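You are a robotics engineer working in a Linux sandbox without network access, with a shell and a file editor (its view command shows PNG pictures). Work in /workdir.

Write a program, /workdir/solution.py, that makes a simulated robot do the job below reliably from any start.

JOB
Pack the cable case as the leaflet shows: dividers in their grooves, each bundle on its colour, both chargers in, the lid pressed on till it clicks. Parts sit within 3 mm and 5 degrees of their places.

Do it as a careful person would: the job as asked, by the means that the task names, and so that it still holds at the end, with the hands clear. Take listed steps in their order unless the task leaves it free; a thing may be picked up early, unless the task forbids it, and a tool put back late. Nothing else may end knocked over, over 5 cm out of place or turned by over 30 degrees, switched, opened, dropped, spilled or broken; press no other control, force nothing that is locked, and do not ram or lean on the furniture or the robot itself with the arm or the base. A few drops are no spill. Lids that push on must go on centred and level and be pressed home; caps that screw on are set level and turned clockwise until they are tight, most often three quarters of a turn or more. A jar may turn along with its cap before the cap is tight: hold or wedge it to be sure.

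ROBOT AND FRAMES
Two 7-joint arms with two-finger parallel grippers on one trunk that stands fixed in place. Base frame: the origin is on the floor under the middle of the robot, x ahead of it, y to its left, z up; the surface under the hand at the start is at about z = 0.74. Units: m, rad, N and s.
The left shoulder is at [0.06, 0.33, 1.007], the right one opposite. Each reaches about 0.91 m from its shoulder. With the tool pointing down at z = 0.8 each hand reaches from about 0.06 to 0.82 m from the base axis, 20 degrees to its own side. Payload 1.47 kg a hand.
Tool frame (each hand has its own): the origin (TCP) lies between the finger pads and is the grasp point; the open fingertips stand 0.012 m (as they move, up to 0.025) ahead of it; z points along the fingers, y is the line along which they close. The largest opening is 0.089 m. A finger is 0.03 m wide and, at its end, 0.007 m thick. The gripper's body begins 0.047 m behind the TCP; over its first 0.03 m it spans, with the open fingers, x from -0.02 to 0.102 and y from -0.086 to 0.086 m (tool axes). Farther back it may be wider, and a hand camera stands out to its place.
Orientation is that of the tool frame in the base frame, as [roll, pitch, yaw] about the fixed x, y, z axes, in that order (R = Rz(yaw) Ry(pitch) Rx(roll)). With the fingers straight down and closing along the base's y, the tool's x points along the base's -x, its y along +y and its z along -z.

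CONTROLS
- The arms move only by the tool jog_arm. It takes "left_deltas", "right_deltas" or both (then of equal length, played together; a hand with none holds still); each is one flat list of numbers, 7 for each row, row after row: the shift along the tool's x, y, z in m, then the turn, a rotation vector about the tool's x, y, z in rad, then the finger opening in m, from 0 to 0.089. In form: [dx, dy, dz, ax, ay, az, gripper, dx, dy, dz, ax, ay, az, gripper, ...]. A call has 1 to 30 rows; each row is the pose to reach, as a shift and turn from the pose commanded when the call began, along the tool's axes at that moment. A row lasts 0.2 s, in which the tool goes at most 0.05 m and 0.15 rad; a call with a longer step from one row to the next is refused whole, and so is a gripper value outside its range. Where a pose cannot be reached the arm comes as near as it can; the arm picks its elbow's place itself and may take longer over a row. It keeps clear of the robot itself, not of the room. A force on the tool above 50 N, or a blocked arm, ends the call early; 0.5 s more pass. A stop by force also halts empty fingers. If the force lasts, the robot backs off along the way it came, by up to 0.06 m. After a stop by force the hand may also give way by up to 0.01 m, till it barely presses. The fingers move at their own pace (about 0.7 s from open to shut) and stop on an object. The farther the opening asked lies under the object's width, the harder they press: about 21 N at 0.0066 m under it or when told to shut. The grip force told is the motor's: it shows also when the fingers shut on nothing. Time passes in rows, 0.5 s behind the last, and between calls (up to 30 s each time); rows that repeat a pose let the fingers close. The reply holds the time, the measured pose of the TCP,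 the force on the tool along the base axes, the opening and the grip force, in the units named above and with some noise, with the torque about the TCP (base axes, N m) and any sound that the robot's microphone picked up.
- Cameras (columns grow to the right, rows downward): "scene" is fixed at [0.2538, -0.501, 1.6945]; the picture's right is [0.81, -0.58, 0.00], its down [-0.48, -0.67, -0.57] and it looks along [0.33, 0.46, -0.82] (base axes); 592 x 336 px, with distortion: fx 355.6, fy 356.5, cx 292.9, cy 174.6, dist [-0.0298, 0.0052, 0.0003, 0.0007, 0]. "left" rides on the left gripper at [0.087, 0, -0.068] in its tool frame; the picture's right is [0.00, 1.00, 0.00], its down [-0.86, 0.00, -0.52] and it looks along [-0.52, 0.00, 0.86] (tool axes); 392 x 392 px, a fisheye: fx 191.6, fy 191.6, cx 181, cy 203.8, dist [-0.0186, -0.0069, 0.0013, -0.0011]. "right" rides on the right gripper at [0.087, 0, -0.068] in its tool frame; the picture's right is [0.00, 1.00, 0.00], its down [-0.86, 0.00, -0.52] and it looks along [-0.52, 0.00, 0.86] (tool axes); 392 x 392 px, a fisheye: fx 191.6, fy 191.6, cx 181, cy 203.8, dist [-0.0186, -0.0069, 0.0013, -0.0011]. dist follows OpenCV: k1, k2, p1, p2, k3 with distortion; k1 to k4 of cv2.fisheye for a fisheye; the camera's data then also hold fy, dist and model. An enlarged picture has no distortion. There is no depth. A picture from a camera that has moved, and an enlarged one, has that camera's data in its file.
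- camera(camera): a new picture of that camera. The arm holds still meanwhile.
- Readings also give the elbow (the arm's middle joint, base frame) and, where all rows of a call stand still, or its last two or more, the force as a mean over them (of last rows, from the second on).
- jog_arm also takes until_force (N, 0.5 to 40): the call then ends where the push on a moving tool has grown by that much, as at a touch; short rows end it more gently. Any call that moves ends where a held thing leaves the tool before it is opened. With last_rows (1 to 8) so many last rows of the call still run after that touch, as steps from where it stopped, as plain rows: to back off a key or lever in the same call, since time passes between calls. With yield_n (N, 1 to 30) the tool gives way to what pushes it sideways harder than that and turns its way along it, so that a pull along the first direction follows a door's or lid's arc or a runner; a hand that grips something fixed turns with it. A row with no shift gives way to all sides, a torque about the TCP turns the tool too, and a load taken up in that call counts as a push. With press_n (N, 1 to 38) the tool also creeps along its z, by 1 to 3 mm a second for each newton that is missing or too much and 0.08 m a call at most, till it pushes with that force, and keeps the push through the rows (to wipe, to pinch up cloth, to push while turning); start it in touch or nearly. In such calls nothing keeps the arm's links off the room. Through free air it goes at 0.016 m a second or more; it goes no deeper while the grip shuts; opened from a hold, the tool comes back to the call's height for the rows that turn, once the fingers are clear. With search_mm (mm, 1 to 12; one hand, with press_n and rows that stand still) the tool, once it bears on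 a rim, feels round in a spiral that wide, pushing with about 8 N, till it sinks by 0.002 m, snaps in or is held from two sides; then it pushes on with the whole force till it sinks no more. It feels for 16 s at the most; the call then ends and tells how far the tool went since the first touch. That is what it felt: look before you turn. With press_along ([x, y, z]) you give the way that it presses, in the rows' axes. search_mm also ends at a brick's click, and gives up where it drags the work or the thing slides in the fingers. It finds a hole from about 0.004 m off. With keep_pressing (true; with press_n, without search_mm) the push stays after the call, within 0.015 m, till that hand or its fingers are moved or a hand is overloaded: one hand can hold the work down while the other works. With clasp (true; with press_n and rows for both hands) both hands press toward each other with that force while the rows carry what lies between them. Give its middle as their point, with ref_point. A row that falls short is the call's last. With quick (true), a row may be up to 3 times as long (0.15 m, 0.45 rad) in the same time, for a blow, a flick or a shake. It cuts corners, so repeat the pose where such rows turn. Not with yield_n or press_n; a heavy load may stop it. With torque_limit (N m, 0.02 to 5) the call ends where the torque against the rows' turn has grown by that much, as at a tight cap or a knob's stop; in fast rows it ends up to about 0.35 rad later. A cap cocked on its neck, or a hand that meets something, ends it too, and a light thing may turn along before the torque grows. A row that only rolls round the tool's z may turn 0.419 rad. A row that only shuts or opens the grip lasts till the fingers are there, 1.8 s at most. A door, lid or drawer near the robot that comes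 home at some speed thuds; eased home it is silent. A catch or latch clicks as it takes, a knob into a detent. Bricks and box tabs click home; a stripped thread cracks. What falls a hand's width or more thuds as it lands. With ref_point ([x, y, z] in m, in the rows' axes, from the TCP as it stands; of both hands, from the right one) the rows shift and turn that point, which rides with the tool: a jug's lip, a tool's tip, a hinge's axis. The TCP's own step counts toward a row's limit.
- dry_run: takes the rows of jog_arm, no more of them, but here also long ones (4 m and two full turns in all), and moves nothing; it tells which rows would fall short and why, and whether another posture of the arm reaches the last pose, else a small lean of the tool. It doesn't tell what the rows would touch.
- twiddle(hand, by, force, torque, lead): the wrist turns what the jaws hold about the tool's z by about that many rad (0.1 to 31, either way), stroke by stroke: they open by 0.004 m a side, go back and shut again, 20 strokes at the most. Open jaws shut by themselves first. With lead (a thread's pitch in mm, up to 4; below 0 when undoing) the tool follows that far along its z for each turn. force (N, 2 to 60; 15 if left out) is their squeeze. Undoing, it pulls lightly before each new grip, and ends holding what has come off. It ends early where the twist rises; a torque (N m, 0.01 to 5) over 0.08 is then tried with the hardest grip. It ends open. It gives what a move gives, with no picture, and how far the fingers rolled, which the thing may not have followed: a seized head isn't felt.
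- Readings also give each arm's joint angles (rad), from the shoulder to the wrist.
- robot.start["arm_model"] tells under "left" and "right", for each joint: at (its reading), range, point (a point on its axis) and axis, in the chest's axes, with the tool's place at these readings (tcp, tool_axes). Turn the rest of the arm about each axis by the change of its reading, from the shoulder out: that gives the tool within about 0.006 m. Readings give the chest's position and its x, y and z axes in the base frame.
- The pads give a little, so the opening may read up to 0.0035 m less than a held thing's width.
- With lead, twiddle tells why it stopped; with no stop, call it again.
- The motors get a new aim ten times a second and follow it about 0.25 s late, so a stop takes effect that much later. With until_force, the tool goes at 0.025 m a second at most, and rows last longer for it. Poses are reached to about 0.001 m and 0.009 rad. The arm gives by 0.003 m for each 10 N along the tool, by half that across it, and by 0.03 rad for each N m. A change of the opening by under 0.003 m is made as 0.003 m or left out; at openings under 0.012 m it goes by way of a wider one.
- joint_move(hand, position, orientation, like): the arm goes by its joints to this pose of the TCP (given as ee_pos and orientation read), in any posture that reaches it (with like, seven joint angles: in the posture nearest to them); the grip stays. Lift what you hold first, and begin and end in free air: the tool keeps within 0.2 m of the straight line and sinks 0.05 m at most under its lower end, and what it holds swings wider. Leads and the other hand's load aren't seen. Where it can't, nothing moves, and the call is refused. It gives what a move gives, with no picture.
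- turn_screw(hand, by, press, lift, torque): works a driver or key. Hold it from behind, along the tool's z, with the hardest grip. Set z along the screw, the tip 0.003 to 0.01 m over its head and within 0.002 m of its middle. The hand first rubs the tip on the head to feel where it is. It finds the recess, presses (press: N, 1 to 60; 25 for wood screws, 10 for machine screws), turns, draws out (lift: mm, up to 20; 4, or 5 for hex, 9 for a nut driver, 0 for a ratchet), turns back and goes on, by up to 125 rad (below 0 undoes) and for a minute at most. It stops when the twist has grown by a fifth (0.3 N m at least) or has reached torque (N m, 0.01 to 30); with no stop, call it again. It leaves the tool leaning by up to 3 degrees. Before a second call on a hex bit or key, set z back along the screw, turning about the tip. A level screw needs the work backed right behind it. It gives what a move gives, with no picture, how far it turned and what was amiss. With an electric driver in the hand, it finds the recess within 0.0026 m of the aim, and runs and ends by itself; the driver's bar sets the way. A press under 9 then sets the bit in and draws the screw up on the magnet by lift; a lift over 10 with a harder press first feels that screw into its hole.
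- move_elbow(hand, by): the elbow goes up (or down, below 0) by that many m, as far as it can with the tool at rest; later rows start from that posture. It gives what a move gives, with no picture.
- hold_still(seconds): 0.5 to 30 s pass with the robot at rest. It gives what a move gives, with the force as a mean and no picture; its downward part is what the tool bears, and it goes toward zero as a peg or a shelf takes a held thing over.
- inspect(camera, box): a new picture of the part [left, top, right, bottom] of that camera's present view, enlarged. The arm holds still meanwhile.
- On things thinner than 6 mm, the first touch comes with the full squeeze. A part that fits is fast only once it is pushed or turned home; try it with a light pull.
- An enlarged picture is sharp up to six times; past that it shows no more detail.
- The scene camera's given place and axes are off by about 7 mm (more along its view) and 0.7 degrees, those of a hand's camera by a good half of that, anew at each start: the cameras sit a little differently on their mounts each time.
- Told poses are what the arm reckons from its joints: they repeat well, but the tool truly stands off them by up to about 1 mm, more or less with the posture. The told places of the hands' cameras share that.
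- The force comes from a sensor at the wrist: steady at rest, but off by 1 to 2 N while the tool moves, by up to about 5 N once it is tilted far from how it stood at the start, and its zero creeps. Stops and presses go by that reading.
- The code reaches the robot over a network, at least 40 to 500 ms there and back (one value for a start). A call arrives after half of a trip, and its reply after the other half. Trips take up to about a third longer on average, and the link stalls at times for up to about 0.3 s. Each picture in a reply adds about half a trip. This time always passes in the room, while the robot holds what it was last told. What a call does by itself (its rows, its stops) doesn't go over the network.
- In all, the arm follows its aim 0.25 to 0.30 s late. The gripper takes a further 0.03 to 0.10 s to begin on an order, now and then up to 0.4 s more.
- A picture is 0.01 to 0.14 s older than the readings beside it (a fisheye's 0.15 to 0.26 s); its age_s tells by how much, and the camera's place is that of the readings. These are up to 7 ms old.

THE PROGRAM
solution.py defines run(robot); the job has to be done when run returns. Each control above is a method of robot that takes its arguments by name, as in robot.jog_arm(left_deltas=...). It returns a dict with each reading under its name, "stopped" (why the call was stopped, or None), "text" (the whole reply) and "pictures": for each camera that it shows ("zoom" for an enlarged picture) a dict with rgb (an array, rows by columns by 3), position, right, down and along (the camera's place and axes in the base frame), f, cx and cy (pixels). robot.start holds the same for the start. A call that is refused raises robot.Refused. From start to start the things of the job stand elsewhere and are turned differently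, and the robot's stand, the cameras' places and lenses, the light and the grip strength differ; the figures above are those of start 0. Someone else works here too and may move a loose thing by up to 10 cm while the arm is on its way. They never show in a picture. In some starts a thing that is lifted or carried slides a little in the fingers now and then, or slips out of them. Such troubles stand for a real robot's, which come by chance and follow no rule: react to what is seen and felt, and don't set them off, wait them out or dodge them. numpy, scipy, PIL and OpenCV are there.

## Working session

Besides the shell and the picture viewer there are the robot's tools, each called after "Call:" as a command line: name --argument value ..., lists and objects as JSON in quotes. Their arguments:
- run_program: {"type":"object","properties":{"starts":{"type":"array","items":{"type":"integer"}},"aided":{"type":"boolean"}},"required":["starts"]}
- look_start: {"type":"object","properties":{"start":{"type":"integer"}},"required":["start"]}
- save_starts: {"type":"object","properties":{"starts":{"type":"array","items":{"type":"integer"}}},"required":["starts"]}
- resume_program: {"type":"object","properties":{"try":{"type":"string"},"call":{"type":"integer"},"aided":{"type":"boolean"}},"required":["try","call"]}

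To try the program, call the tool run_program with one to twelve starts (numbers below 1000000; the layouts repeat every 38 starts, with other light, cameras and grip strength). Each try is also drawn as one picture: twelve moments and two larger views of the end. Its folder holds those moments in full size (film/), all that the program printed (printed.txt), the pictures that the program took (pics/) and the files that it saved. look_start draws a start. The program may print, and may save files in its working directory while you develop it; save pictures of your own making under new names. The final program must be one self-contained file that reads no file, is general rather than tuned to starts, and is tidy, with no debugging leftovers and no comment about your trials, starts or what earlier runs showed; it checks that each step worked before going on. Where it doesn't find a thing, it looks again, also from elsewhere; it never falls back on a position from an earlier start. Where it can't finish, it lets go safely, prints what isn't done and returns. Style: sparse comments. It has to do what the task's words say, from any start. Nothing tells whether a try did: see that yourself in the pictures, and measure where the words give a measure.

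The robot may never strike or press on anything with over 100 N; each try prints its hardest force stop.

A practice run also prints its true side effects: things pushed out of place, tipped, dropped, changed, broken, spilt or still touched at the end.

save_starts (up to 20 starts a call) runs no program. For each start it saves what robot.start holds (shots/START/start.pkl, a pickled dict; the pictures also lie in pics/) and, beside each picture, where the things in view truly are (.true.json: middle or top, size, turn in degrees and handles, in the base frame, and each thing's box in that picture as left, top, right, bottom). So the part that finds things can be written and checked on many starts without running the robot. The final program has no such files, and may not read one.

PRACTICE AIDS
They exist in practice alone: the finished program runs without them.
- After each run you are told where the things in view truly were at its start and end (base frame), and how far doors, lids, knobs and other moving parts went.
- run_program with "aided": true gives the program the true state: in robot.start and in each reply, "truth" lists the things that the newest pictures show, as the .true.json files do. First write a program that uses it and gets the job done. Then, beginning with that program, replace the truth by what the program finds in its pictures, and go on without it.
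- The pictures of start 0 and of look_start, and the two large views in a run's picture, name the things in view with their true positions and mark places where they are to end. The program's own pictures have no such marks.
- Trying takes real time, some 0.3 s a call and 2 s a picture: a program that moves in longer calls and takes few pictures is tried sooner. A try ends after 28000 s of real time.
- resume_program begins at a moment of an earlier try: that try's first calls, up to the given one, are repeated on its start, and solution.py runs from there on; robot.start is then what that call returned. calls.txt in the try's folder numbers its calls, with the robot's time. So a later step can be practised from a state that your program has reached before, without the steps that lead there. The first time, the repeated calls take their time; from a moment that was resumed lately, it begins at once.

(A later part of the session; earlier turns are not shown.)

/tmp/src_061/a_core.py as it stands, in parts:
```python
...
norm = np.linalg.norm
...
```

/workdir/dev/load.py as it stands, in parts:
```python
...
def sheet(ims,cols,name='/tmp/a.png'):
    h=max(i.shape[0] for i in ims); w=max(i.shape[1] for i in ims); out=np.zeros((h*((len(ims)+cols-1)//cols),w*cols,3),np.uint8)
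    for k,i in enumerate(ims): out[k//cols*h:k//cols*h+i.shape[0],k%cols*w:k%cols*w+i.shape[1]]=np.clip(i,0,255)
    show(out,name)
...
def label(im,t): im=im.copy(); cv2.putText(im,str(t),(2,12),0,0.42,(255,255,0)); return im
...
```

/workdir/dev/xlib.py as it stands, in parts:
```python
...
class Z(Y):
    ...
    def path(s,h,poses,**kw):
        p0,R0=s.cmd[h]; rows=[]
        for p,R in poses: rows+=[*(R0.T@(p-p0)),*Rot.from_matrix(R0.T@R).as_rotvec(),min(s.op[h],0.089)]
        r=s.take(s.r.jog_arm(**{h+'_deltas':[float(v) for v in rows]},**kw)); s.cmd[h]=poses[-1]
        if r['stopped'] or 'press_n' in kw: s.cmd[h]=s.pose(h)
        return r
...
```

```bash
cd /workdir; cat > /tmp/a.py <<'E'
exec(open('/workdir/dev/load.py').read())
d='/workdir/runs/061_start129/pics/'
fs=sorted(glob.glob(d+'*.png'),key=lambda f:int(os.path.basename(f).split('_')[0]))
print(len(fs),[os.path.basename(f)[:-4] for f in fs[60:110]])
ims=[]
for f in fs:
    if '_left' not in f or os.path.basename(f).startswith('000'): continue
    j=json.load(open(f[:-4]+'.json')); 
    if len(ims)==0: print(j)
    p=np.array(j['position'])
    if norm(p[:2]-(0.66,0.24))<0.12 and p[2]>0.95: ims.append(label(np.array(Image.open(f).convert('RGB')),os.path.basename(f)))
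print(len(ims)); sheet([cv2.resize(i,None,fx=1.5,fy=1.5) for i in ims[3:6]],3)
E
python3 /tmp/a.py
```

```text
454 ['379_zoom', '388_zoom', '391_left', '405_right', '406_zoom', '408_zoom', '414_left', '417_zoom', '421_zoom', '425_zoom', '434_zoom', '437_left', '451_right', '452_zoom', '454_zoom', '460_left', '463_left', '466_left', '471_right', '476_zoom', '481_zoom', '485_left', '492_right', '495_right', '498_right', '501_right', '504_right', '509_left', '513_left', '516_left', '521_right', '526_zoom', '529_zoom', '532_left', '540_right', '543_right', '546_right', '549_right', '552_right', '557_right', '560_right', '561_zoom', '563_zoom', '567_right', '572_left', '576_left', '579_left', '584_right', '589_zoom', '593_zoom']
{'position': [0.6649, -0.0441, 0.9653], 'right': [-0.6182, -0.7861, 0.0015], 'down': [-0.6708, 0.5286, 0.5202], 'along': [-0.4097, 0.3206, -0.854], 'f': 191.6, 'cx': 181.0, 'cy': 203.8, 'fy': 191.6, 'dist': [-0.0186, -0.0069, 0.0013, -0.0011], 'model': 'fisheye', 'age_s': 0.221}
{'position': [0.4698, -0.0926, 0.9653], 'right': [-0.4594, 0.8882, 0.0017], 'down': [0.7602, 0.3922, 0.5179], 'along': [0.4594, 0.2392, -0.8555], 'f': 191.6, 'cx': 181.0, 'cy': 203.8, 'fy': 191.6, 'dist': [-0.0186, -0.0069, 0.0013, -0.0011], 'model': 'fisheye', 'age_s': 0.217}
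{'position': [0.6155, -0.1063, 0.9653], 'right': [-0.6155, -0.7881, 0.0005], 'down': [-0.6735, 0.5264, 0.5188], 'along': [-0.4091, 0.319, -0.8549], 'f': 191.6, 'cx': 181.0, 'cy': 203.8, 'fy': 191.6, 'dist': [-0.0186, -0.0069, 0.0013, -0.0011], 'model': 'fisheye', 'age_s': 0.207}
{'position': [0.5678, 0.031, 0.965], 'right': [0.9714, -0.2376, 0.0001], 'down': [-0.2032, -0.8304, 0.5189], 'along': [-0.1232, -0.504, -0.8548], 'f': 191.6, 'cx': 181.0, 'cy': 203.8, 'fy': 191.6, 'dist': [-0.0186, -0.0069, 0.0013, -0.0011], 'model': 'fisheye', 'age_s': 0.204}
{'position': [0.5655, -0.1694, 0.9655], 'right': [-0.6188, -0.7855, 0.0015], 'down': [-0.6713, 0.5299, 0.5183], 'along': [-0.4079, 0.3197, -0.8552], 'f': 191.6, 'cx': 181.0, 'cy': 203.8, 'fy': 191.6, 'dist': [-0.0186, -0.0069, 0.0013, -0.0011], 'model': 'fisheye', 'age_s': 0.214}
{'position': [0.6219, 0.0215, 0.8438], 'right': [0.011, -0.9999, -0.002], 'down': [-0.8549, -0.0104, 0.5187], 'along': [-0.5187, -0.004, -0.8549], 'f': 191.6, 'cx': 181.0, 'cy': 203.8, 'fy': 191.6, 'dist': [-0.0186, -0.0069, 0.0013, -0.0011], 'model': 'fisheye', 'age_s': 0.204}
{'position': [0.6274, 0.2525, 1.0127], 'right': [-0.1387, -0.9904, 0.0033], 'down': [-0.9287, 0.1312, 0.3469], 'along': [-0.344, 0.045, -0.9379], 'f': 191.6, 'cx': 181.0, 'cy': 203.8, 'fy': 191.6, 'dist': [-0.0186, -0.0069, 0.0013, -0.0011], 'model': 'fisheye', 'age_s': 0.215}
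29
```

View /tmp/a.png

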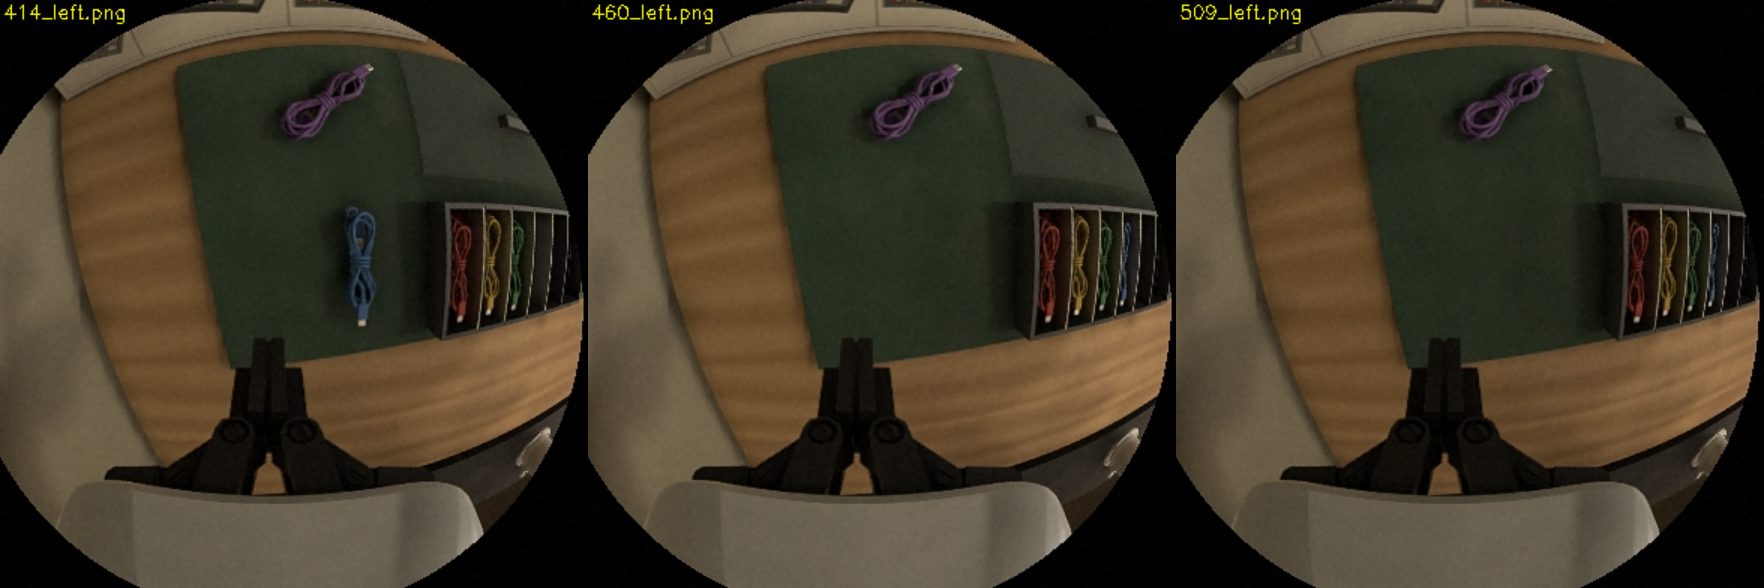

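```bash
cd /workdir; wc -l src/*; cat src/b_case.py
```

```text
  411 src/a_core.py
  100 src/b_case.py
  116 src/c_divider.py
  112 src/d_bundle.py
   49 src/e_charger.py
   72 src/f_lid.py
  242 src/m_arm.py
  427 src/p_job.py
  475 src/q_pack.py
    4 src/z_run.py
 2008 total


# The case. Its origin is the middle of its underside; y runs from the charger bay to the red lane.

COLOURS = ("purple", "blue", "green", "yellow", "red")
HUES = ((272, 28), (212, 18), (128, 26), (52, 11), (4, 14))
CONTRASTS = np.array([(0.3, -1, 0.7), (-1, 0.1, 0.9), (-0.7, 1, -0.3), (0.55, 0.45, -1), (1, -0.5, -0.5)])
BLUISH, WHITISH = np.array([(-0.3, 0.1, 1.0), (0.4, 0.2, 0.5)])
FLOOR, RIM = 4 * MM, 36 * MM
LANES = (-57.9 + 46 * np.arange(5)) * MM
GROOVES = (-35.1 + 46 * np.arange(4)) * MM
BAY, CROSS_WALLS = -116.3 * MM, np.array([-152, -81.5, 152]) * MM
PATCH_EDGES = np.vstack([
    loop(rectangle(-58 * MM, 58 * MM, y - 16 * MM, y + 16 * MM, FLOOR), weights, 7 * MM)
    for y, weights in zip(LANES, CONTRASTS)
])
OUTER_EDGES = loop(rectangle(-70, 70, -155, 155, 36) * MM, BLUISH, 5 * MM)
INNER_EDGES = np.vstack([
    loop(rectangle(-64, 64, y0, y1, 36)[::-1] * MM, BLUISH, 5 * MM) for y0, y1 in ((-149, -83.6), (-79.5, 149))
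])


def colour_mask(rgb, colour):
    hue, saturation, value = cv2.split(cv2.cvtColor(rgb / 255, cv2.COLOR_RGB2HSV))
    middle, width = HUES[colour]
    least = (0.2, 0.36, 0.38, 0.5, 0.4)[colour]
    return (np.abs((hue - middle + 180) % 360 - 180) < width) & (saturation > least) & (value > 0.07)


def whiteness(rgb):
    return np.maximum(2 * rgb.min(-1) - rgb.max(-1), 0)


def is_wood(rgb):
    red, green, blue = np.moveaxis(rgb, -1, 0)
    return (red > green) & (green > 1.15 * blue) & (blue > 0.35 * red)


def case_outline(grooves=(), patches=True):
    """The edges of the case with dividers in these grooves."""
    def outline(view, pose):
        eye = apply(inv(pose), view.eye)
        facing = np.cross(INNER_EDGES[:, 3:6], eye - INNER_EDGES[:, :3])[:, 2] < -8 * MM
        edges = [OUTER_EDGES, INNER_EDGES[facing]]
        for y in GROOVES[list(grooves)]:
            far = np.sign(y - eye[1])
            edges.append(edge(*[(x * far, y + 1.9 * MM * far, RIM) for x in (0.06, -0.06)], WHITISH, 5 * MM))
        if patches:
            floor = PATCH_EDGES[:, :3]
            mouth = floor + (eye - floor) * (RIM - FLOOR) / (eye[2] - FLOOR)
            clear = (np.abs(mouth[:, 0]) < 62 * MM) & (mouth[:, 1] > -78 * MM) & (mouth[:, 1] < 147 * MM)
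            for y in GROOVES[list(grooves)]:
                clear &= (floor[:, 1] - y) * (mouth[:, 1] - y) > 3.5 * MM * np.abs(floor[:, 1] - y)
            edges.append(PATCH_EDGES[clear])
        return np.vstack(edges)

    return outline


def spot_case(view, height):
    """The case's rough pose from its row of five colours, or None."""
    chart = Chart(view, shift(0.55, 0, height + FLOOR), 0.4, 0.65, 4 * MM)
    maps = [cv2.blur(np.float32(colour_mask(chart.rgb, k) & chart.seen), (5, 5)) for k in range(5)]
    best = 0, None
    for yaw in np.arange(0, 360, 4) * DEG:
        score = 0
        for share, y in zip(maps, LANES):
            total = 0
            for x in (-0.044, -0.015, 0.015, 0.044):
                rows, columns, _ = apply(turn(z=yaw), (x, y, 0)) / chart.pitch
                total = total + cv2.warpAffine(share, np.float32([[1, 0, -columns], [0, 1, -rows]]), share.shape[::-1])
            score = score + np.sqrt(total / 4) / 5
        if score.max() > best[0]:
            x, y, _ = chart.points[score >= score.max() - 1e-3].mean(0)
            best = score.max(), level((x, y, height), yaw)
    return best[1] if best[0] > 0.62 else None


def lanes_agree(view, pose):
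    votes = []
    for colour, y in enumerate(LANES):
        points = apply(pose, [(x, y + side, 0.018) for x in np.linspace(-0.04, 0.04, 9) for side in (-0.007, 0.007)])
        points = points[view.sees(points)]
        if len(points) > 8:
            votes.append(np.argmax(CONTRASTS @ view.sample(view.project(points)[None])[0].mean(0)) == colour)
    return 2 * sum(votes) >= len(votes)


def fit_case(view, pose, outline, reach):
    """The case's pose near a guess, or None."""
    found = refine(view, pose, outline, reach, LYING, 0.4)
    if found is None or not lanes_agree(view, found):
        return None
    return level((*found[:2, 3], pose[2, 3]), yaw_of(found))


def over_case(chart, case):
    """The cells of a chart in which the case is seen."""
    layers = apply(inv(case), [at_height(chart.view, chart.points, case[2, 3] + z) for z in (RIM, RIM / 2, 0)])
    return (np.abs(layers[..., :2]) < (0.072, 0.157)).all(-1).any(0)
```

```bash
cd /workdir; cat src/a_core.py; cat src/d_bundle.py
```

```text
"""Packs the cable case: dividers, cable bundles, chargers, lid."""

import itertools
from contextlib import suppress
from dataclasses import dataclass, replace

import cv2
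import numpy as np
from scipy.ndimage import binary_erosion, binary_fill_holes, gaussian_filter1d
from scipy.spatial.transform import Rotation
from scipy.stats import theilslopes

cv2.setNumThreads(1)

MM = 0.001
DEG = np.pi / 180
TABLE = 0.74
CRUISE, CARRY = TABLE + 0.125, TABLE + 0.104
LYING = (3 * MM, 3 * MM, 0.5 * MM, 0.001, 0.001, 0.03)
inv = np.linalg.inv
norm = np.linalg.norm


class Setback(Exception):
    """A step did not work; it may be tried again."""


class Blocked(Setback):
    """The fingers could not take a thing at the place they tried."""


class OutOfReach(Setback):
    """No arm can get to a place."""


# Poses are 4 x 4 matrices.


def shift(x=0.0, y=0.0, z=0.0):
    pose = np.eye(4)
    pose[:3, 3] = x, y, z
    return pose


def turn(x=0.0, y=0.0, z=0.0):
    pose = np.eye(4)
    pose[:3, :3] = cv2.Rodrigues(np.array([x, y, z], float))[0]
    return pose


def frame(origin, axes):
    pose = shift(*origin)
    pose[:3, :3] = Rotation.from_matrix(np.transpose(axes)).as_matrix()
    return pose


def step(change):
    return shift(*change[:3]) @ turn(*change[3:])


def change_of(pose):
    return np.r_[pose[:3, 3], Rotation.from_matrix(pose[:3, :3]).as_rotvec()]


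def apply(pose, points):
    return np.asarray(points, float) @ pose[:3, :3].T + pose[:3, 3]


def place_of(pose):
    return pose[:3, 3].copy()


def yaw_of(pose):
    return np.arctan2(pose[1, 0], pose[0, 0])


def roll_of(pose):
    return np.arctan2(pose[2, 1], pose[2, 2])


def distance(pose, other):
    return norm(place_of(pose) - place_of(other))


def tilt_of(pose):
    return np.arccos(np.clip(pose[2, 2], -1, 1))


def level(position, yaw):
    return shift(*position) @ turn(z=yaw)


def raised(pose, height):
    return shift(z=height) @ pose


def aloft(pose, height=CRUISE):
    return raised(pose, max(height - pose[2, 3], 0))


def backed(tool, length):
    """The tool's pose drawn back upwards, within the plane of its pads."""
    way = np.array([0, 0, 1]) - tool[2, 1] * tool[:3, 1]
    return shift(*length * way / norm(way)) @ tool


def twisted(pose, angle):
    return level(place_of(pose), angle) @ shift(*-place_of(pose)) @ pose


def heading(tool):
    return np.arctan2(tool[0, 1], -tool[1, 1])


def wrap(angle):
    return (angle + np.pi) % (2 * np.pi) - np.pi


def corners(low, high):
    return np.array(list(itertools.product(*zip(low, high))), float)


def hand(yaw, lean=0.0, roll=0.0):
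    """Fingers down, camera towards yaw; lean swings the fingers towards the camera's side."""
    return turn(z=yaw) @ turn(x=np.pi + roll) @ turn(y=lean)


def finger_length(opening):
    return 0.025 - 0.013 * (max(opening - 0.008, 0) / 0.081) ** 2.6


def pinch(spot, yaw=0.0, lean=0.0, roll=0.0, width=0.0):
    """The tool's pose with the fingertips over a spot and their lowest corner level with it."""
    return spot @ shift(z=0.015 * abs(np.sin(lean))) @ hand(yaw, lean, roll) @ shift(z=-finger_length(width))


def sighting(start, end):
    """The pose at start whose x points at end and whose y is level."""
    x, y, z = end - start
    return level(start, np.arctan2(y, x)) @ turn(y=-np.arctan2(z, np.hypot(x, y)))


def between(start, end, part):
    change = change_of(inv(start) @ end)
    return start @ step(part * change)


# Pictures.


class View:
    """A picture from a hand's camera, which rides at mount on the tool."""

    def __init__(self, picture, tool, opening, mount):
        self.rgb = cv2.GaussianBlur(picture["rgb"].astype(np.float32), (0, 0), 0.7)
        self.focal = np.array([picture["f"], picture.get("fy", picture["f"])])
        self.centre = np.array([picture["cx"], picture["cy"]]) - 0.5
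        self.model, self.dist = picture.get("model"), np.array(picture.get("dist", []), float)
        self.camera, self.tool, self.opening = tool @ mount, tool, opening

    @property
    def eye(self):
        return self.camera[:3, 3]

    def project(self, points):
        local = (np.asarray(points) - self.eye) @ self.camera[:3, :3]
        side, depth = local[..., :2], local[..., 2:]
        if self.model == "fisheye":
            radius = norm(side, axis=-1, keepdims=True) + 1e-9
            angle = np.arctan2(radius, depth)
            side = side / radius * angle * np.polyval([*self.dist[::-1], 1], np.minimum(angle, 1.3) ** 2)
        else:
            side = side / np.maximum(depth, 1e-3)
        return side * self.focal + self.centre

    def pixel_size(self, point):
        return norm(point - self.eye) / self.focal[0]

    def sees(self, points):
        pixels = self.project(points)
        seen = ((pixels > 2) & (pixels < np.array(self.rgb.shape[1::-1]) - 3)).all(-1)
        if self.model == "fisheye":
            seen &= norm(pixels - self.centre, axis=-1) < 0.98 * self.focal[0]
        eye, local = apply(inv(self.tool), self.eye), apply(inv(self.tool), points)
        half = self.opening / 2
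        for x in np.linspace(-0.016, 0.016, 5):
            part = (eye[0] - x) / np.maximum(eye[0] - local[..., 0], 1e-6)
            y = np.abs(eye[1] + part * (local[..., 1] - eye[1]))
            z = eye[2] + part * (local[..., 2] - eye[2])
            inner = half - MM - np.clip(-0.02 - z, 0, 1) * 1.5
            outer = half + 0.0155 + np.clip(0.006 - z, 0, 1) * 1.1
            finger = (z < finger_length(self.opening) + MM) & (y > inner) & (y < outer)
            seen &= ~((part < 1) & (finger | (z < -0.04)))
        return seen

    def sample(self, pixels):
        pixels = np.ascontiguousarray(pixels, np.float32)
        return cv2.remap(self.rgb, pixels, None, cv2.INTER_LINEAR, borderMode=cv2.BORDER_REPLICATE)


class Chart:
    """A view redrawn on the xy plane of a pose, with rows along x and columns along y."""

    def __init__(self, view, pose, half_x, half_y, pitch):
        self.view, self.pose, self.pitch = view, pose, pitch
        self.x, self.y = np.meshgrid(
            np.arange(-half_x, half_x, pitch), np.arange(-half_y, half_y, pitch), indexing="ij"
        )
        self.points = apply(pose, np.dstack([self.x, self.y, 0 * self.x]))
        self.seen = view.sees(self.points)
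        self.rgb = view.sample(view.project(self.points))

    def clean(self, mask, close=0.0, open_=0.0):
        mask = (mask & self.seen).astype(np.uint8)
        for operation, width in ((cv2.MORPH_CLOSE, close), (cv2.MORPH_OPEN, open_)):
            size = 2 * round(width / self.pitch / 2) + 1
            mask = cv2.morphologyEx(mask, operation, cv2.getStructuringElement(cv2.MORPH_ELLIPSE, (size, size)))
        return mask > 0

    def blobs(self, mask, least_area):
        count, labels, stats, _ = cv2.connectedComponentsWithStats(mask.astype(np.uint8))
        areas = stats[:, cv2.CC_STAT_AREA] * self.pitch**2
        return [labels == k for k in sorted(range(1, count), key=lambda k: -areas[k]) if areas[k] >= least_area]

    def box(self, blob):
        """The smallest box round a blob: its pose (x along the long side), length and width."""
        flat = np.c_[self.x[blob], self.y[blob]].astype(np.float32) / np.float32(MM)
        (x, y), (length, width), angle = cv2.minAreaRect(flat)
        if length < width:
            length, width, angle = width, length, angle + 90
        return self.pose @ level((x * MM, y * MM, 0), angle * DEG), length * MM, width * MM

    def within(self, pose, half_x, half_y):
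        local = np.abs(apply(inv(pose), self.points))
        return (local[..., 0] < half_x) & (local[..., 1] < half_y)

    def covered_by(self, points):
        """The cells in which a convex thing with these corners is seen."""
        flat = apply(inv(self.pose), at_height(self.view, points, self.pose[2, 3]))[:, 1::-1]
        cells = (flat - (self.y[0, 0], self.x[0, 0])) / self.pitch
        return cv2.fillConvexPoly(np.zeros(self.x.shape, np.uint8), cv2.convexHull(np.int32(cells.round())), 1) > 0

    def middle(self, mask):
        return self.points[mask].mean(0)

    def average(self, image, x, y, length, width):
        """For each cell, the image's mean over a box whose middle lies (x, y) from it."""
        size = max(1, round(width / self.pitch)) | 1, max(1, round(length / self.pitch)) | 1
        move = np.float32([[1, 0, -y / self.pitch], [0, 1, -x / self.pitch]])
        means = cv2.blur(np.float32(image), size)
        return cv2.warpAffine(means, move, image.shape[::-1], borderMode=cv2.BORDER_REPLICATE)


def at_height(view, points, height):
    """Where the lines of sight through the points pass a height."""
    return view.eye + (points - view.eye) * (height - view.eye[2]) / (points[..., 2:] - view.eye[2])


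def crossing(views, points):
    """Where the lines of sight through the points meet, and by how much they miss each other."""
    sights = [(point - view.eye) / norm(point - view.eye) for view, point in zip(views, points)]
    across = [np.eye(3) - np.outer(sight, sight) for sight in sights]
    point = np.linalg.solve(sum(across), sum(a @ view.eye for a, view in zip(across, views)))
    return point, sum(norm(a @ (point - view.eye)) for a, view in zip(across, views))


def measure_lump(views, centre, find_boxes):
    """The rough pose of the middle of a thing near a point, from the boxes round it in two views, or None."""
    boxes = [min(find_boxes(Chart(view, shift(*centre), 0.1, 0.1, MM)), default=None,
                 key=lambda box: norm(place_of(box) - centre)) for view in views]
    if any(box is None for box in boxes):
        return None
    middle, miss = crossing(views, [place_of(box) for box in boxes])
    yaw = np.angle(sum(np.exp(2j * yaw_of(box)) for box in boxes)) / 2
    return level(middle, yaw) if miss < 8 * MM and 0 < middle[2] - TABLE < 0.08 else None


# Fitting a thing's edges to pictures. An edge point holds its place, its direction and the
# colour weights whose sum rises towards the left of that direction.


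def edge(start, end, weights, spacing=4 * MM):
    start, end = np.array(start, float), np.array(end, float)
    length = norm(end - start)
    count = max(1, round(length / spacing))
    points = start + np.outer((np.arange(count) + 0.5) / count, end - start)
    return np.c_[points, np.tile(np.r_[(end - start) / length, weights], (count, 1))]


def loop(points, weights, spacing=4 * MM):
    return np.vstack([edge(a, b, weights, spacing) for a, b in zip(points, np.roll(points, -1, 0))])


def rectangle(x0, x1, y0, y1, z):
    return np.array([(x0, y0, z), (x1, y0, z), (x1, y1, z), (x0, y1, z)], float)


def silhouette(view, pose, vertices, weights, spacing):
    pixels = view.project(apply(pose, vertices)).astype(np.float32)
    order = cv2.convexHull(pixels, clockwise=True, returnPoints=False)[:, 0]
    hull = vertices[order]
    sides = [(a, b) for a, b in zip(hull, np.roll(hull, -1, 0)) if norm(b - a) > 0.6 * spacing]
    return np.vstack([edge(a, b, weights, spacing) for a, b in sides])


def edge_pixels(view, pose, edges):
    pixels = view.project(apply(pose, edges[:, :3]))
    along = view.project(apply(pose, edges[:, :3] + MM * edges[:, 3:6])) - pixels
    along /= norm(along, axis=1, keepdims=True) + 1e-9
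    return pixels, along, np.c_[along[:, 1], -along[:, 0]]


def match_edges(view, pose, edges, reach):
    """For each edge point: the pixel where the picture shows it, its normal and whether it was found."""
    pixels, along, normal = edge_pixels(view, pose, edges)
    span = max(reach / view.pixel_size(place_of(pose)), 2.0)
    offsets = np.arange(-span - 1.5, span + 1.51, 0.5)
    line = pixels[:, None] + offsets[None, :, None] * normal[:, None]
    colours = np.mean([view.sample(line + t * along[:, None]) for t in (-2, 0, 2)], axis=0)
    slope = 2 * gaussian_filter1d((colours * edges[:, None, 6:]).sum(2), 1.2, axis=1, order=1)
    slope /= 0.5 * (colours.mean(2) + view.rgb.mean())
    best = 2 + np.argmax((slope * np.exp(-0.5 * (offsets / span) ** 2))[:, 2:-2], axis=1)
    rows = np.arange(len(best))
    best += np.argmax([slope[rows, best + k] for k in (-1, 0, 1)], axis=0) - 1
    before, peak, after = (slope[rows, best + k] for k in (-1, 0, 1))
    found = (peak > 0.015) & (peak >= before) & (peak >= after)
    fraction = np.clip(0.5 * (before - after) / (before - 2 * peak + after - 1e-9), -1, 1)
    return pixels + normal * (offsets[best] + 0.5 * fraction)[:, None], normal, found


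def visible_edges(view, pose, outline):
    edges = outline(view, pose)
    return edges[view.sees(apply(pose, edges[:, :3]))]


def slide_to_edges(view, pose, outline, reach, swing, pitch):
    """The shift and yaw, on a grid, at which the outline meets the most contrast."""
    edges = visible_edges(view, pose, outline)
    if len(edges) < 8:
        return pose
    blur = max(0.6 * pitch / view.pixel_size(place_of(pose)), 0.7)
    smooth = cv2.GaussianBlur(np.log(view.rgb + 12), (0, 0), blur)
    lever = norm(edges[:, :2], axis=1).max()
    grid = np.arange(-round(reach / pitch), round(reach / pitch) + 1) * pitch
    shifts = np.array([(x, y, 0) for x in grid for y in grid]) @ pose[:3, :3].T
    best = -np.inf, pose
    for yaw in np.arange(-round(swing * lever / pitch), round(swing * lever / pitch) + 1) * pitch / lever:
        turned = pose @ turn(z=yaw)
        normal = edge_pixels(view, turned, edges)[2] * blur
        pixels = view.project(apply(turned, edges[:, :3])[None] + shifts[:, None])
        inner, outer = (cv2.remap(smooth, np.float32(pixels + s * normal), None, cv2.INTER_LINEAR,
                                  borderMode=cv2.BORDER_REPLICATE) for s in (1, -1))
        score = np.tanh(4 * ((inner - outer) * edges[:, 6:]).sum(2)).sum(1)
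        if score.max() > best[0]:
            best = score.max(), shift(*shifts[score.argmax()]) @ turned
    return best[1]


def fit(views, pose, outline, spread, reaches, mount_spread=None):
    """Refines a pose, and with mount_spread the camera's mount, on the edges in the views.

    spread is the expected error of each of the pose's six freedoms. Returns the pose, the
    mount's correction and the share of the edge points that were met.
    """
    prior = np.r_[spread, mount_spread or ()] + 1e-7
    state = np.zeros(len(prior))
    cameras = [view.camera for view in views]

    def adopt(state):
        mount = step(state[6:]) if mount_spread else np.eye(4)
        for view, camera in zip(views, cameras):
            view.camera = camera @ mount
        return pose @ step(state[:6]), mount

    def misses(state):
        now = adopt(state)[0]
        return np.concatenate([
            ((view.project(apply(now, points)) - pixels) * normal).sum(1) * view.pixel_size(place_of(now))
            for view, points, pixels, normal in matches
        ])

    for reach in reaches:
        now, matches, total = adopt(state)[0], [], 0
        for view in views:
            edges = visible_edges(view, now, outline)
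            total += len(edges)
            if len(edges):
                pixels, normal, found = match_edges(view, now, edges, reach)
                matches.append((view, edges[found, :3], pixels[found], normal[found]))
        if sum(len(match[1]) for match in matches) < 6:
            return (*adopt(0 * state), 0.0)
        miss = misses(state)
        slopes = np.array([(misses(state + d) - miss) / 1e-5 for d in 1e-5 * np.eye(len(state))]).T * prior
        move = np.zeros(len(state))
        for scale in np.geomspace(reach, max(reach / 5, 0.2 * MM), 6):
            weight = 1 / (1 + ((miss + slopes @ move) / scale) ** 2) ** 1.5 / (0.6 * MM) ** 2
            normal_matrix = slopes.T * weight @ slopes + np.eye(len(state))
            move = -np.linalg.solve(normal_matrix, slopes.T * weight @ miss + state / prior)
        state = state + move * prior
    tolerance = max(0.5 * MM, 0.7 * views[0].pixel_size(place_of(pose)))
    share = (np.abs(misses(state)) < tolerance).sum() / total
    return (*adopt(state), share)


def refine(view, pose, outline, reach, spread, least_share):
    """A thing's pose within reach of a guess, or None."""
    if reach > 3 * MM:
        lever = np.abs(outline(view, pose)[:, :2]).max()
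        pose = slide_to_edges(view, pose, outline, reach, min(0.7 * reach / lever, 0.2), max(reach / 7, MM))
    pose, _, share = fit([view], pose, outline, spread, np.array([3, 2, 1.5, 1, 0.8]) * MM)
    return pose if share > least_share else None


# A bundle. Its origin is the middle of its underside; the small plug lies on top at the -x end.
# By colour: the middles of the plug's tip and of the far loop, the middle and width of that loop's
# outline, and the heights of its two sides.

TIPS = np.array([(-52.5, side, 23.4) for side in (-2.9, 0.0, 2.5, 1.9, -2.1)]) * MM
FAR = np.array([(29, side, 15) for side in (-1.1, 0.2, 1.2, 0.4, -0.3)]) * MM
LOOPS = np.array([(-1.4, 24), (1.4, 26), (1.7, 28), (0.5, 26), (-0.4, 25)]) * MM
STRANDS = np.array([(22.3, 17.1), (22.5, 17.5), (18.0, 21.1), (21.8, 20.6), (23.4, 20.2)]) * MM


def bundle_blobs(chart, colour, ignore, shortest=75 * MM):
    """The bundle-sized patches of a colour, each with its box."""
    chroma = np.ptp(chart.rgb, axis=2) * (colour_mask(chart.rgb, colour) & chart.seen & ~ignore)
    mask = chroma > 0.45 * np.sort(chroma, axis=None)[-round(200e-6 / chart.pitch**2)]
    for blob in chart.blobs(chart.clean(chart.clean(mask, 3 * MM, 1.3 * MM), 16 * MM), 0.012 * shortest):
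        blob = binary_fill_holes(blob)
        pose, length, width = chart.box(blob)
        if shortest < length < 135 * MM and 18 * MM < width < 52 * MM:
            yield blob, pose


def find_tip(view, pose, colour, reach_x, reach_y):
    """The plug's metal tip near a pose whose x points into the plug: its middle and its contrast."""
    chart = Chart(view, pose, reach_x + 12 * MM, reach_y + 12 * MM, 0.33 * MM)
    white = np.log(whiteness(chart.rgb) + 25)
    white[~chart.seen] = np.percentile(white, 10)
    inside = chart.average(white, 0, 0, 4.5 * MM, 5.5 * MM)
    around = np.max([chart.average(white, *np.array(box) * MM)
                     for box in ((0, 7.5, 5, 2), (0, -7.5, 5, 2), (-7.5, 0, 2, 6), (7.5, 0, 3, 6))], axis=0)
    body = chart.average(colour_mask(chart.rgb, colour) & chart.seen, 9 * MM, 0, 6 * MM, 7 * MM)
    score = (inside - around) * np.minimum(2 * body, 1) * chart.within(pose, reach_x, reach_y)
    best = np.unravel_index(score.argmax(), score.shape)
    if score[best] < 0.15:
        return None, 0.0
    near = chart.within(shift(*chart.points[best] - place_of(pose)) @ pose, 6 * MM, 6.5 * MM)
    return chart.middle(near & (white > 0.5 * (inside + around)[best])), score[best]


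def trace_bundle(view, colour, centre, ignore):
    """A bundle near a point as one view shows it: its plug's tip and the middles of its two loops."""
    chart = Chart(view, shift(*centre), 0.1, 0.1, 0.7 * MM)
    for blob, box in sorted(bundle_blobs(chart, colour, ignore(chart)), key=lambda pair: distance(pair[1], chart.pose)):
        ends = [box, box @ turn(z=np.pi)]
        tips = [find_tip(view, end @ shift(-0.056, 0, 0.006), colour, 12 * MM, 16 * MM) for end in ends]
        end, (tip, _) = max(zip(ends, tips), key=lambda pair: pair[1][1])
        if tip is not None:
            loops = [chart.middle(blob & chart.within(end @ shift(x), half, 0.03))
                     for x, half in ((-0.02, 0.022), (0.05, 0.048))]
            return tip, *loops
    return None


def bundle_pose(colour, tip, loop, guess=np.eye(4)):
    """The pose of a bundle with its plug's tip and its far loop at these places, and the roll of the guess."""
    return sighting(tip, loop) @ inv(sighting(*apply(guess, [TIPS[colour], FAR[colour]]))) @ guess


def measure_bundle(views, colour, centre, ignore, on_side=False):
    """A bundle's pose from two views of a point near it, or None. Its roll is told in quarter turns."""
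    traces = [trace_bundle(view, colour, centre, ignore) for view in views]
    if any(trace is None for trace in traces):
        return None
    (tip, miss), (near, _), (far, _) = (crossing(views, points) for points in zip(*traces))
    if miss > 2.5 * MM or abs(norm(far - tip) - 0.083) > 0.009:
        return None
    axis = level((near + far) / 2, np.arctan2(*(far - near)[1::-1]))
    _, side, rise = apply(inv(axis), tip) - (0, 0, near[2] - far[2])
    if not on_side and rise > -2 * MM and abs(side) < max(rise, 0) + 6 * MM:
        return bundle_pose(colour, tip, far)
    return bundle_pose(colour, tip, far, turn(x=np.pi if -rise > abs(side) else -np.sign(side) * np.pi / 2))


def loop_offset(view, pose, width):
    """How far to the left of a pose the middle between a loop's outer edges lies."""
    chart = Chart(view, pose, 5 * MM, 22 * MM, 0.25 * MM)
    slope = gaussian_filter1d(np.ptp(chart.rgb, axis=2).mean(0), 3, order=1)
    half = round(width / 2 / chart.pitch)
    return chart.y[0, np.argmax((np.roll(slope, half) - np.roll(slope, -half)) * (np.abs(chart.y[0]) < 7.5 * MM))]


def strand_rise(views, pose):
    """The height over a pose at which two views of a piece of cable agree best."""
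    def likeness(rise):
        one, other = (np.log(Chart(view, raised(pose, rise), 0.014, 0.007, 0.4 * MM).rgb.sum(2) + 30) for view in views)
        one, other = (image - cv2.GaussianBlur(image, (0, 0), 6) for image in (one, other))
        return (one * other).sum() / (norm(one) * norm(other))

    return max(np.linspace(-6, 6, 41) * MM, key=likeness)


def bundle_roll(views, pose, colour):
    """How far a bundle near a pose is rolled and raised, from two views across it."""
    left, right = (strand_rise(views, pose @ shift(0.028, FAR[colour, 1] + side, height))
                   for side, height in zip((0.009, -0.009), STRANDS[colour]))
    return np.arctan((left - right) / 0.024), (left + right) / 2


def bundle_in_lane(views, seat, colour):
    """A bundle's pose in the frame of its seat, from two views across the lane, or None."""
    tips = [find_tip(view, seat @ shift(*TIPS[colour]), colour, 11 * MM, 11 * MM)[0] for view in views]
    if any(tip is None for tip in tips):
        return None
    x, tip_side, _ = apply(inv(seat), np.mean(tips, 0)) - TIPS[colour]
    side, width = LOOPS[colour]
    far_side = np.mean([loop_offset(view, seat @ shift(x + 0.032, side, 0.019), width) for view in views])
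    roll, rise = bundle_roll(views, seat @ shift(x, far_side), colour)
    if abs(rise) >= 4 * MM:
        return None
    yaw = (far_side - tip_side - 0.006 * roll) / 0.0845
    return level((x, far_side - 0.032 * yaw + 0.002 * roll, 0.015), yaw) @ turn(x=roll) @ shift(z=-0.015)
```

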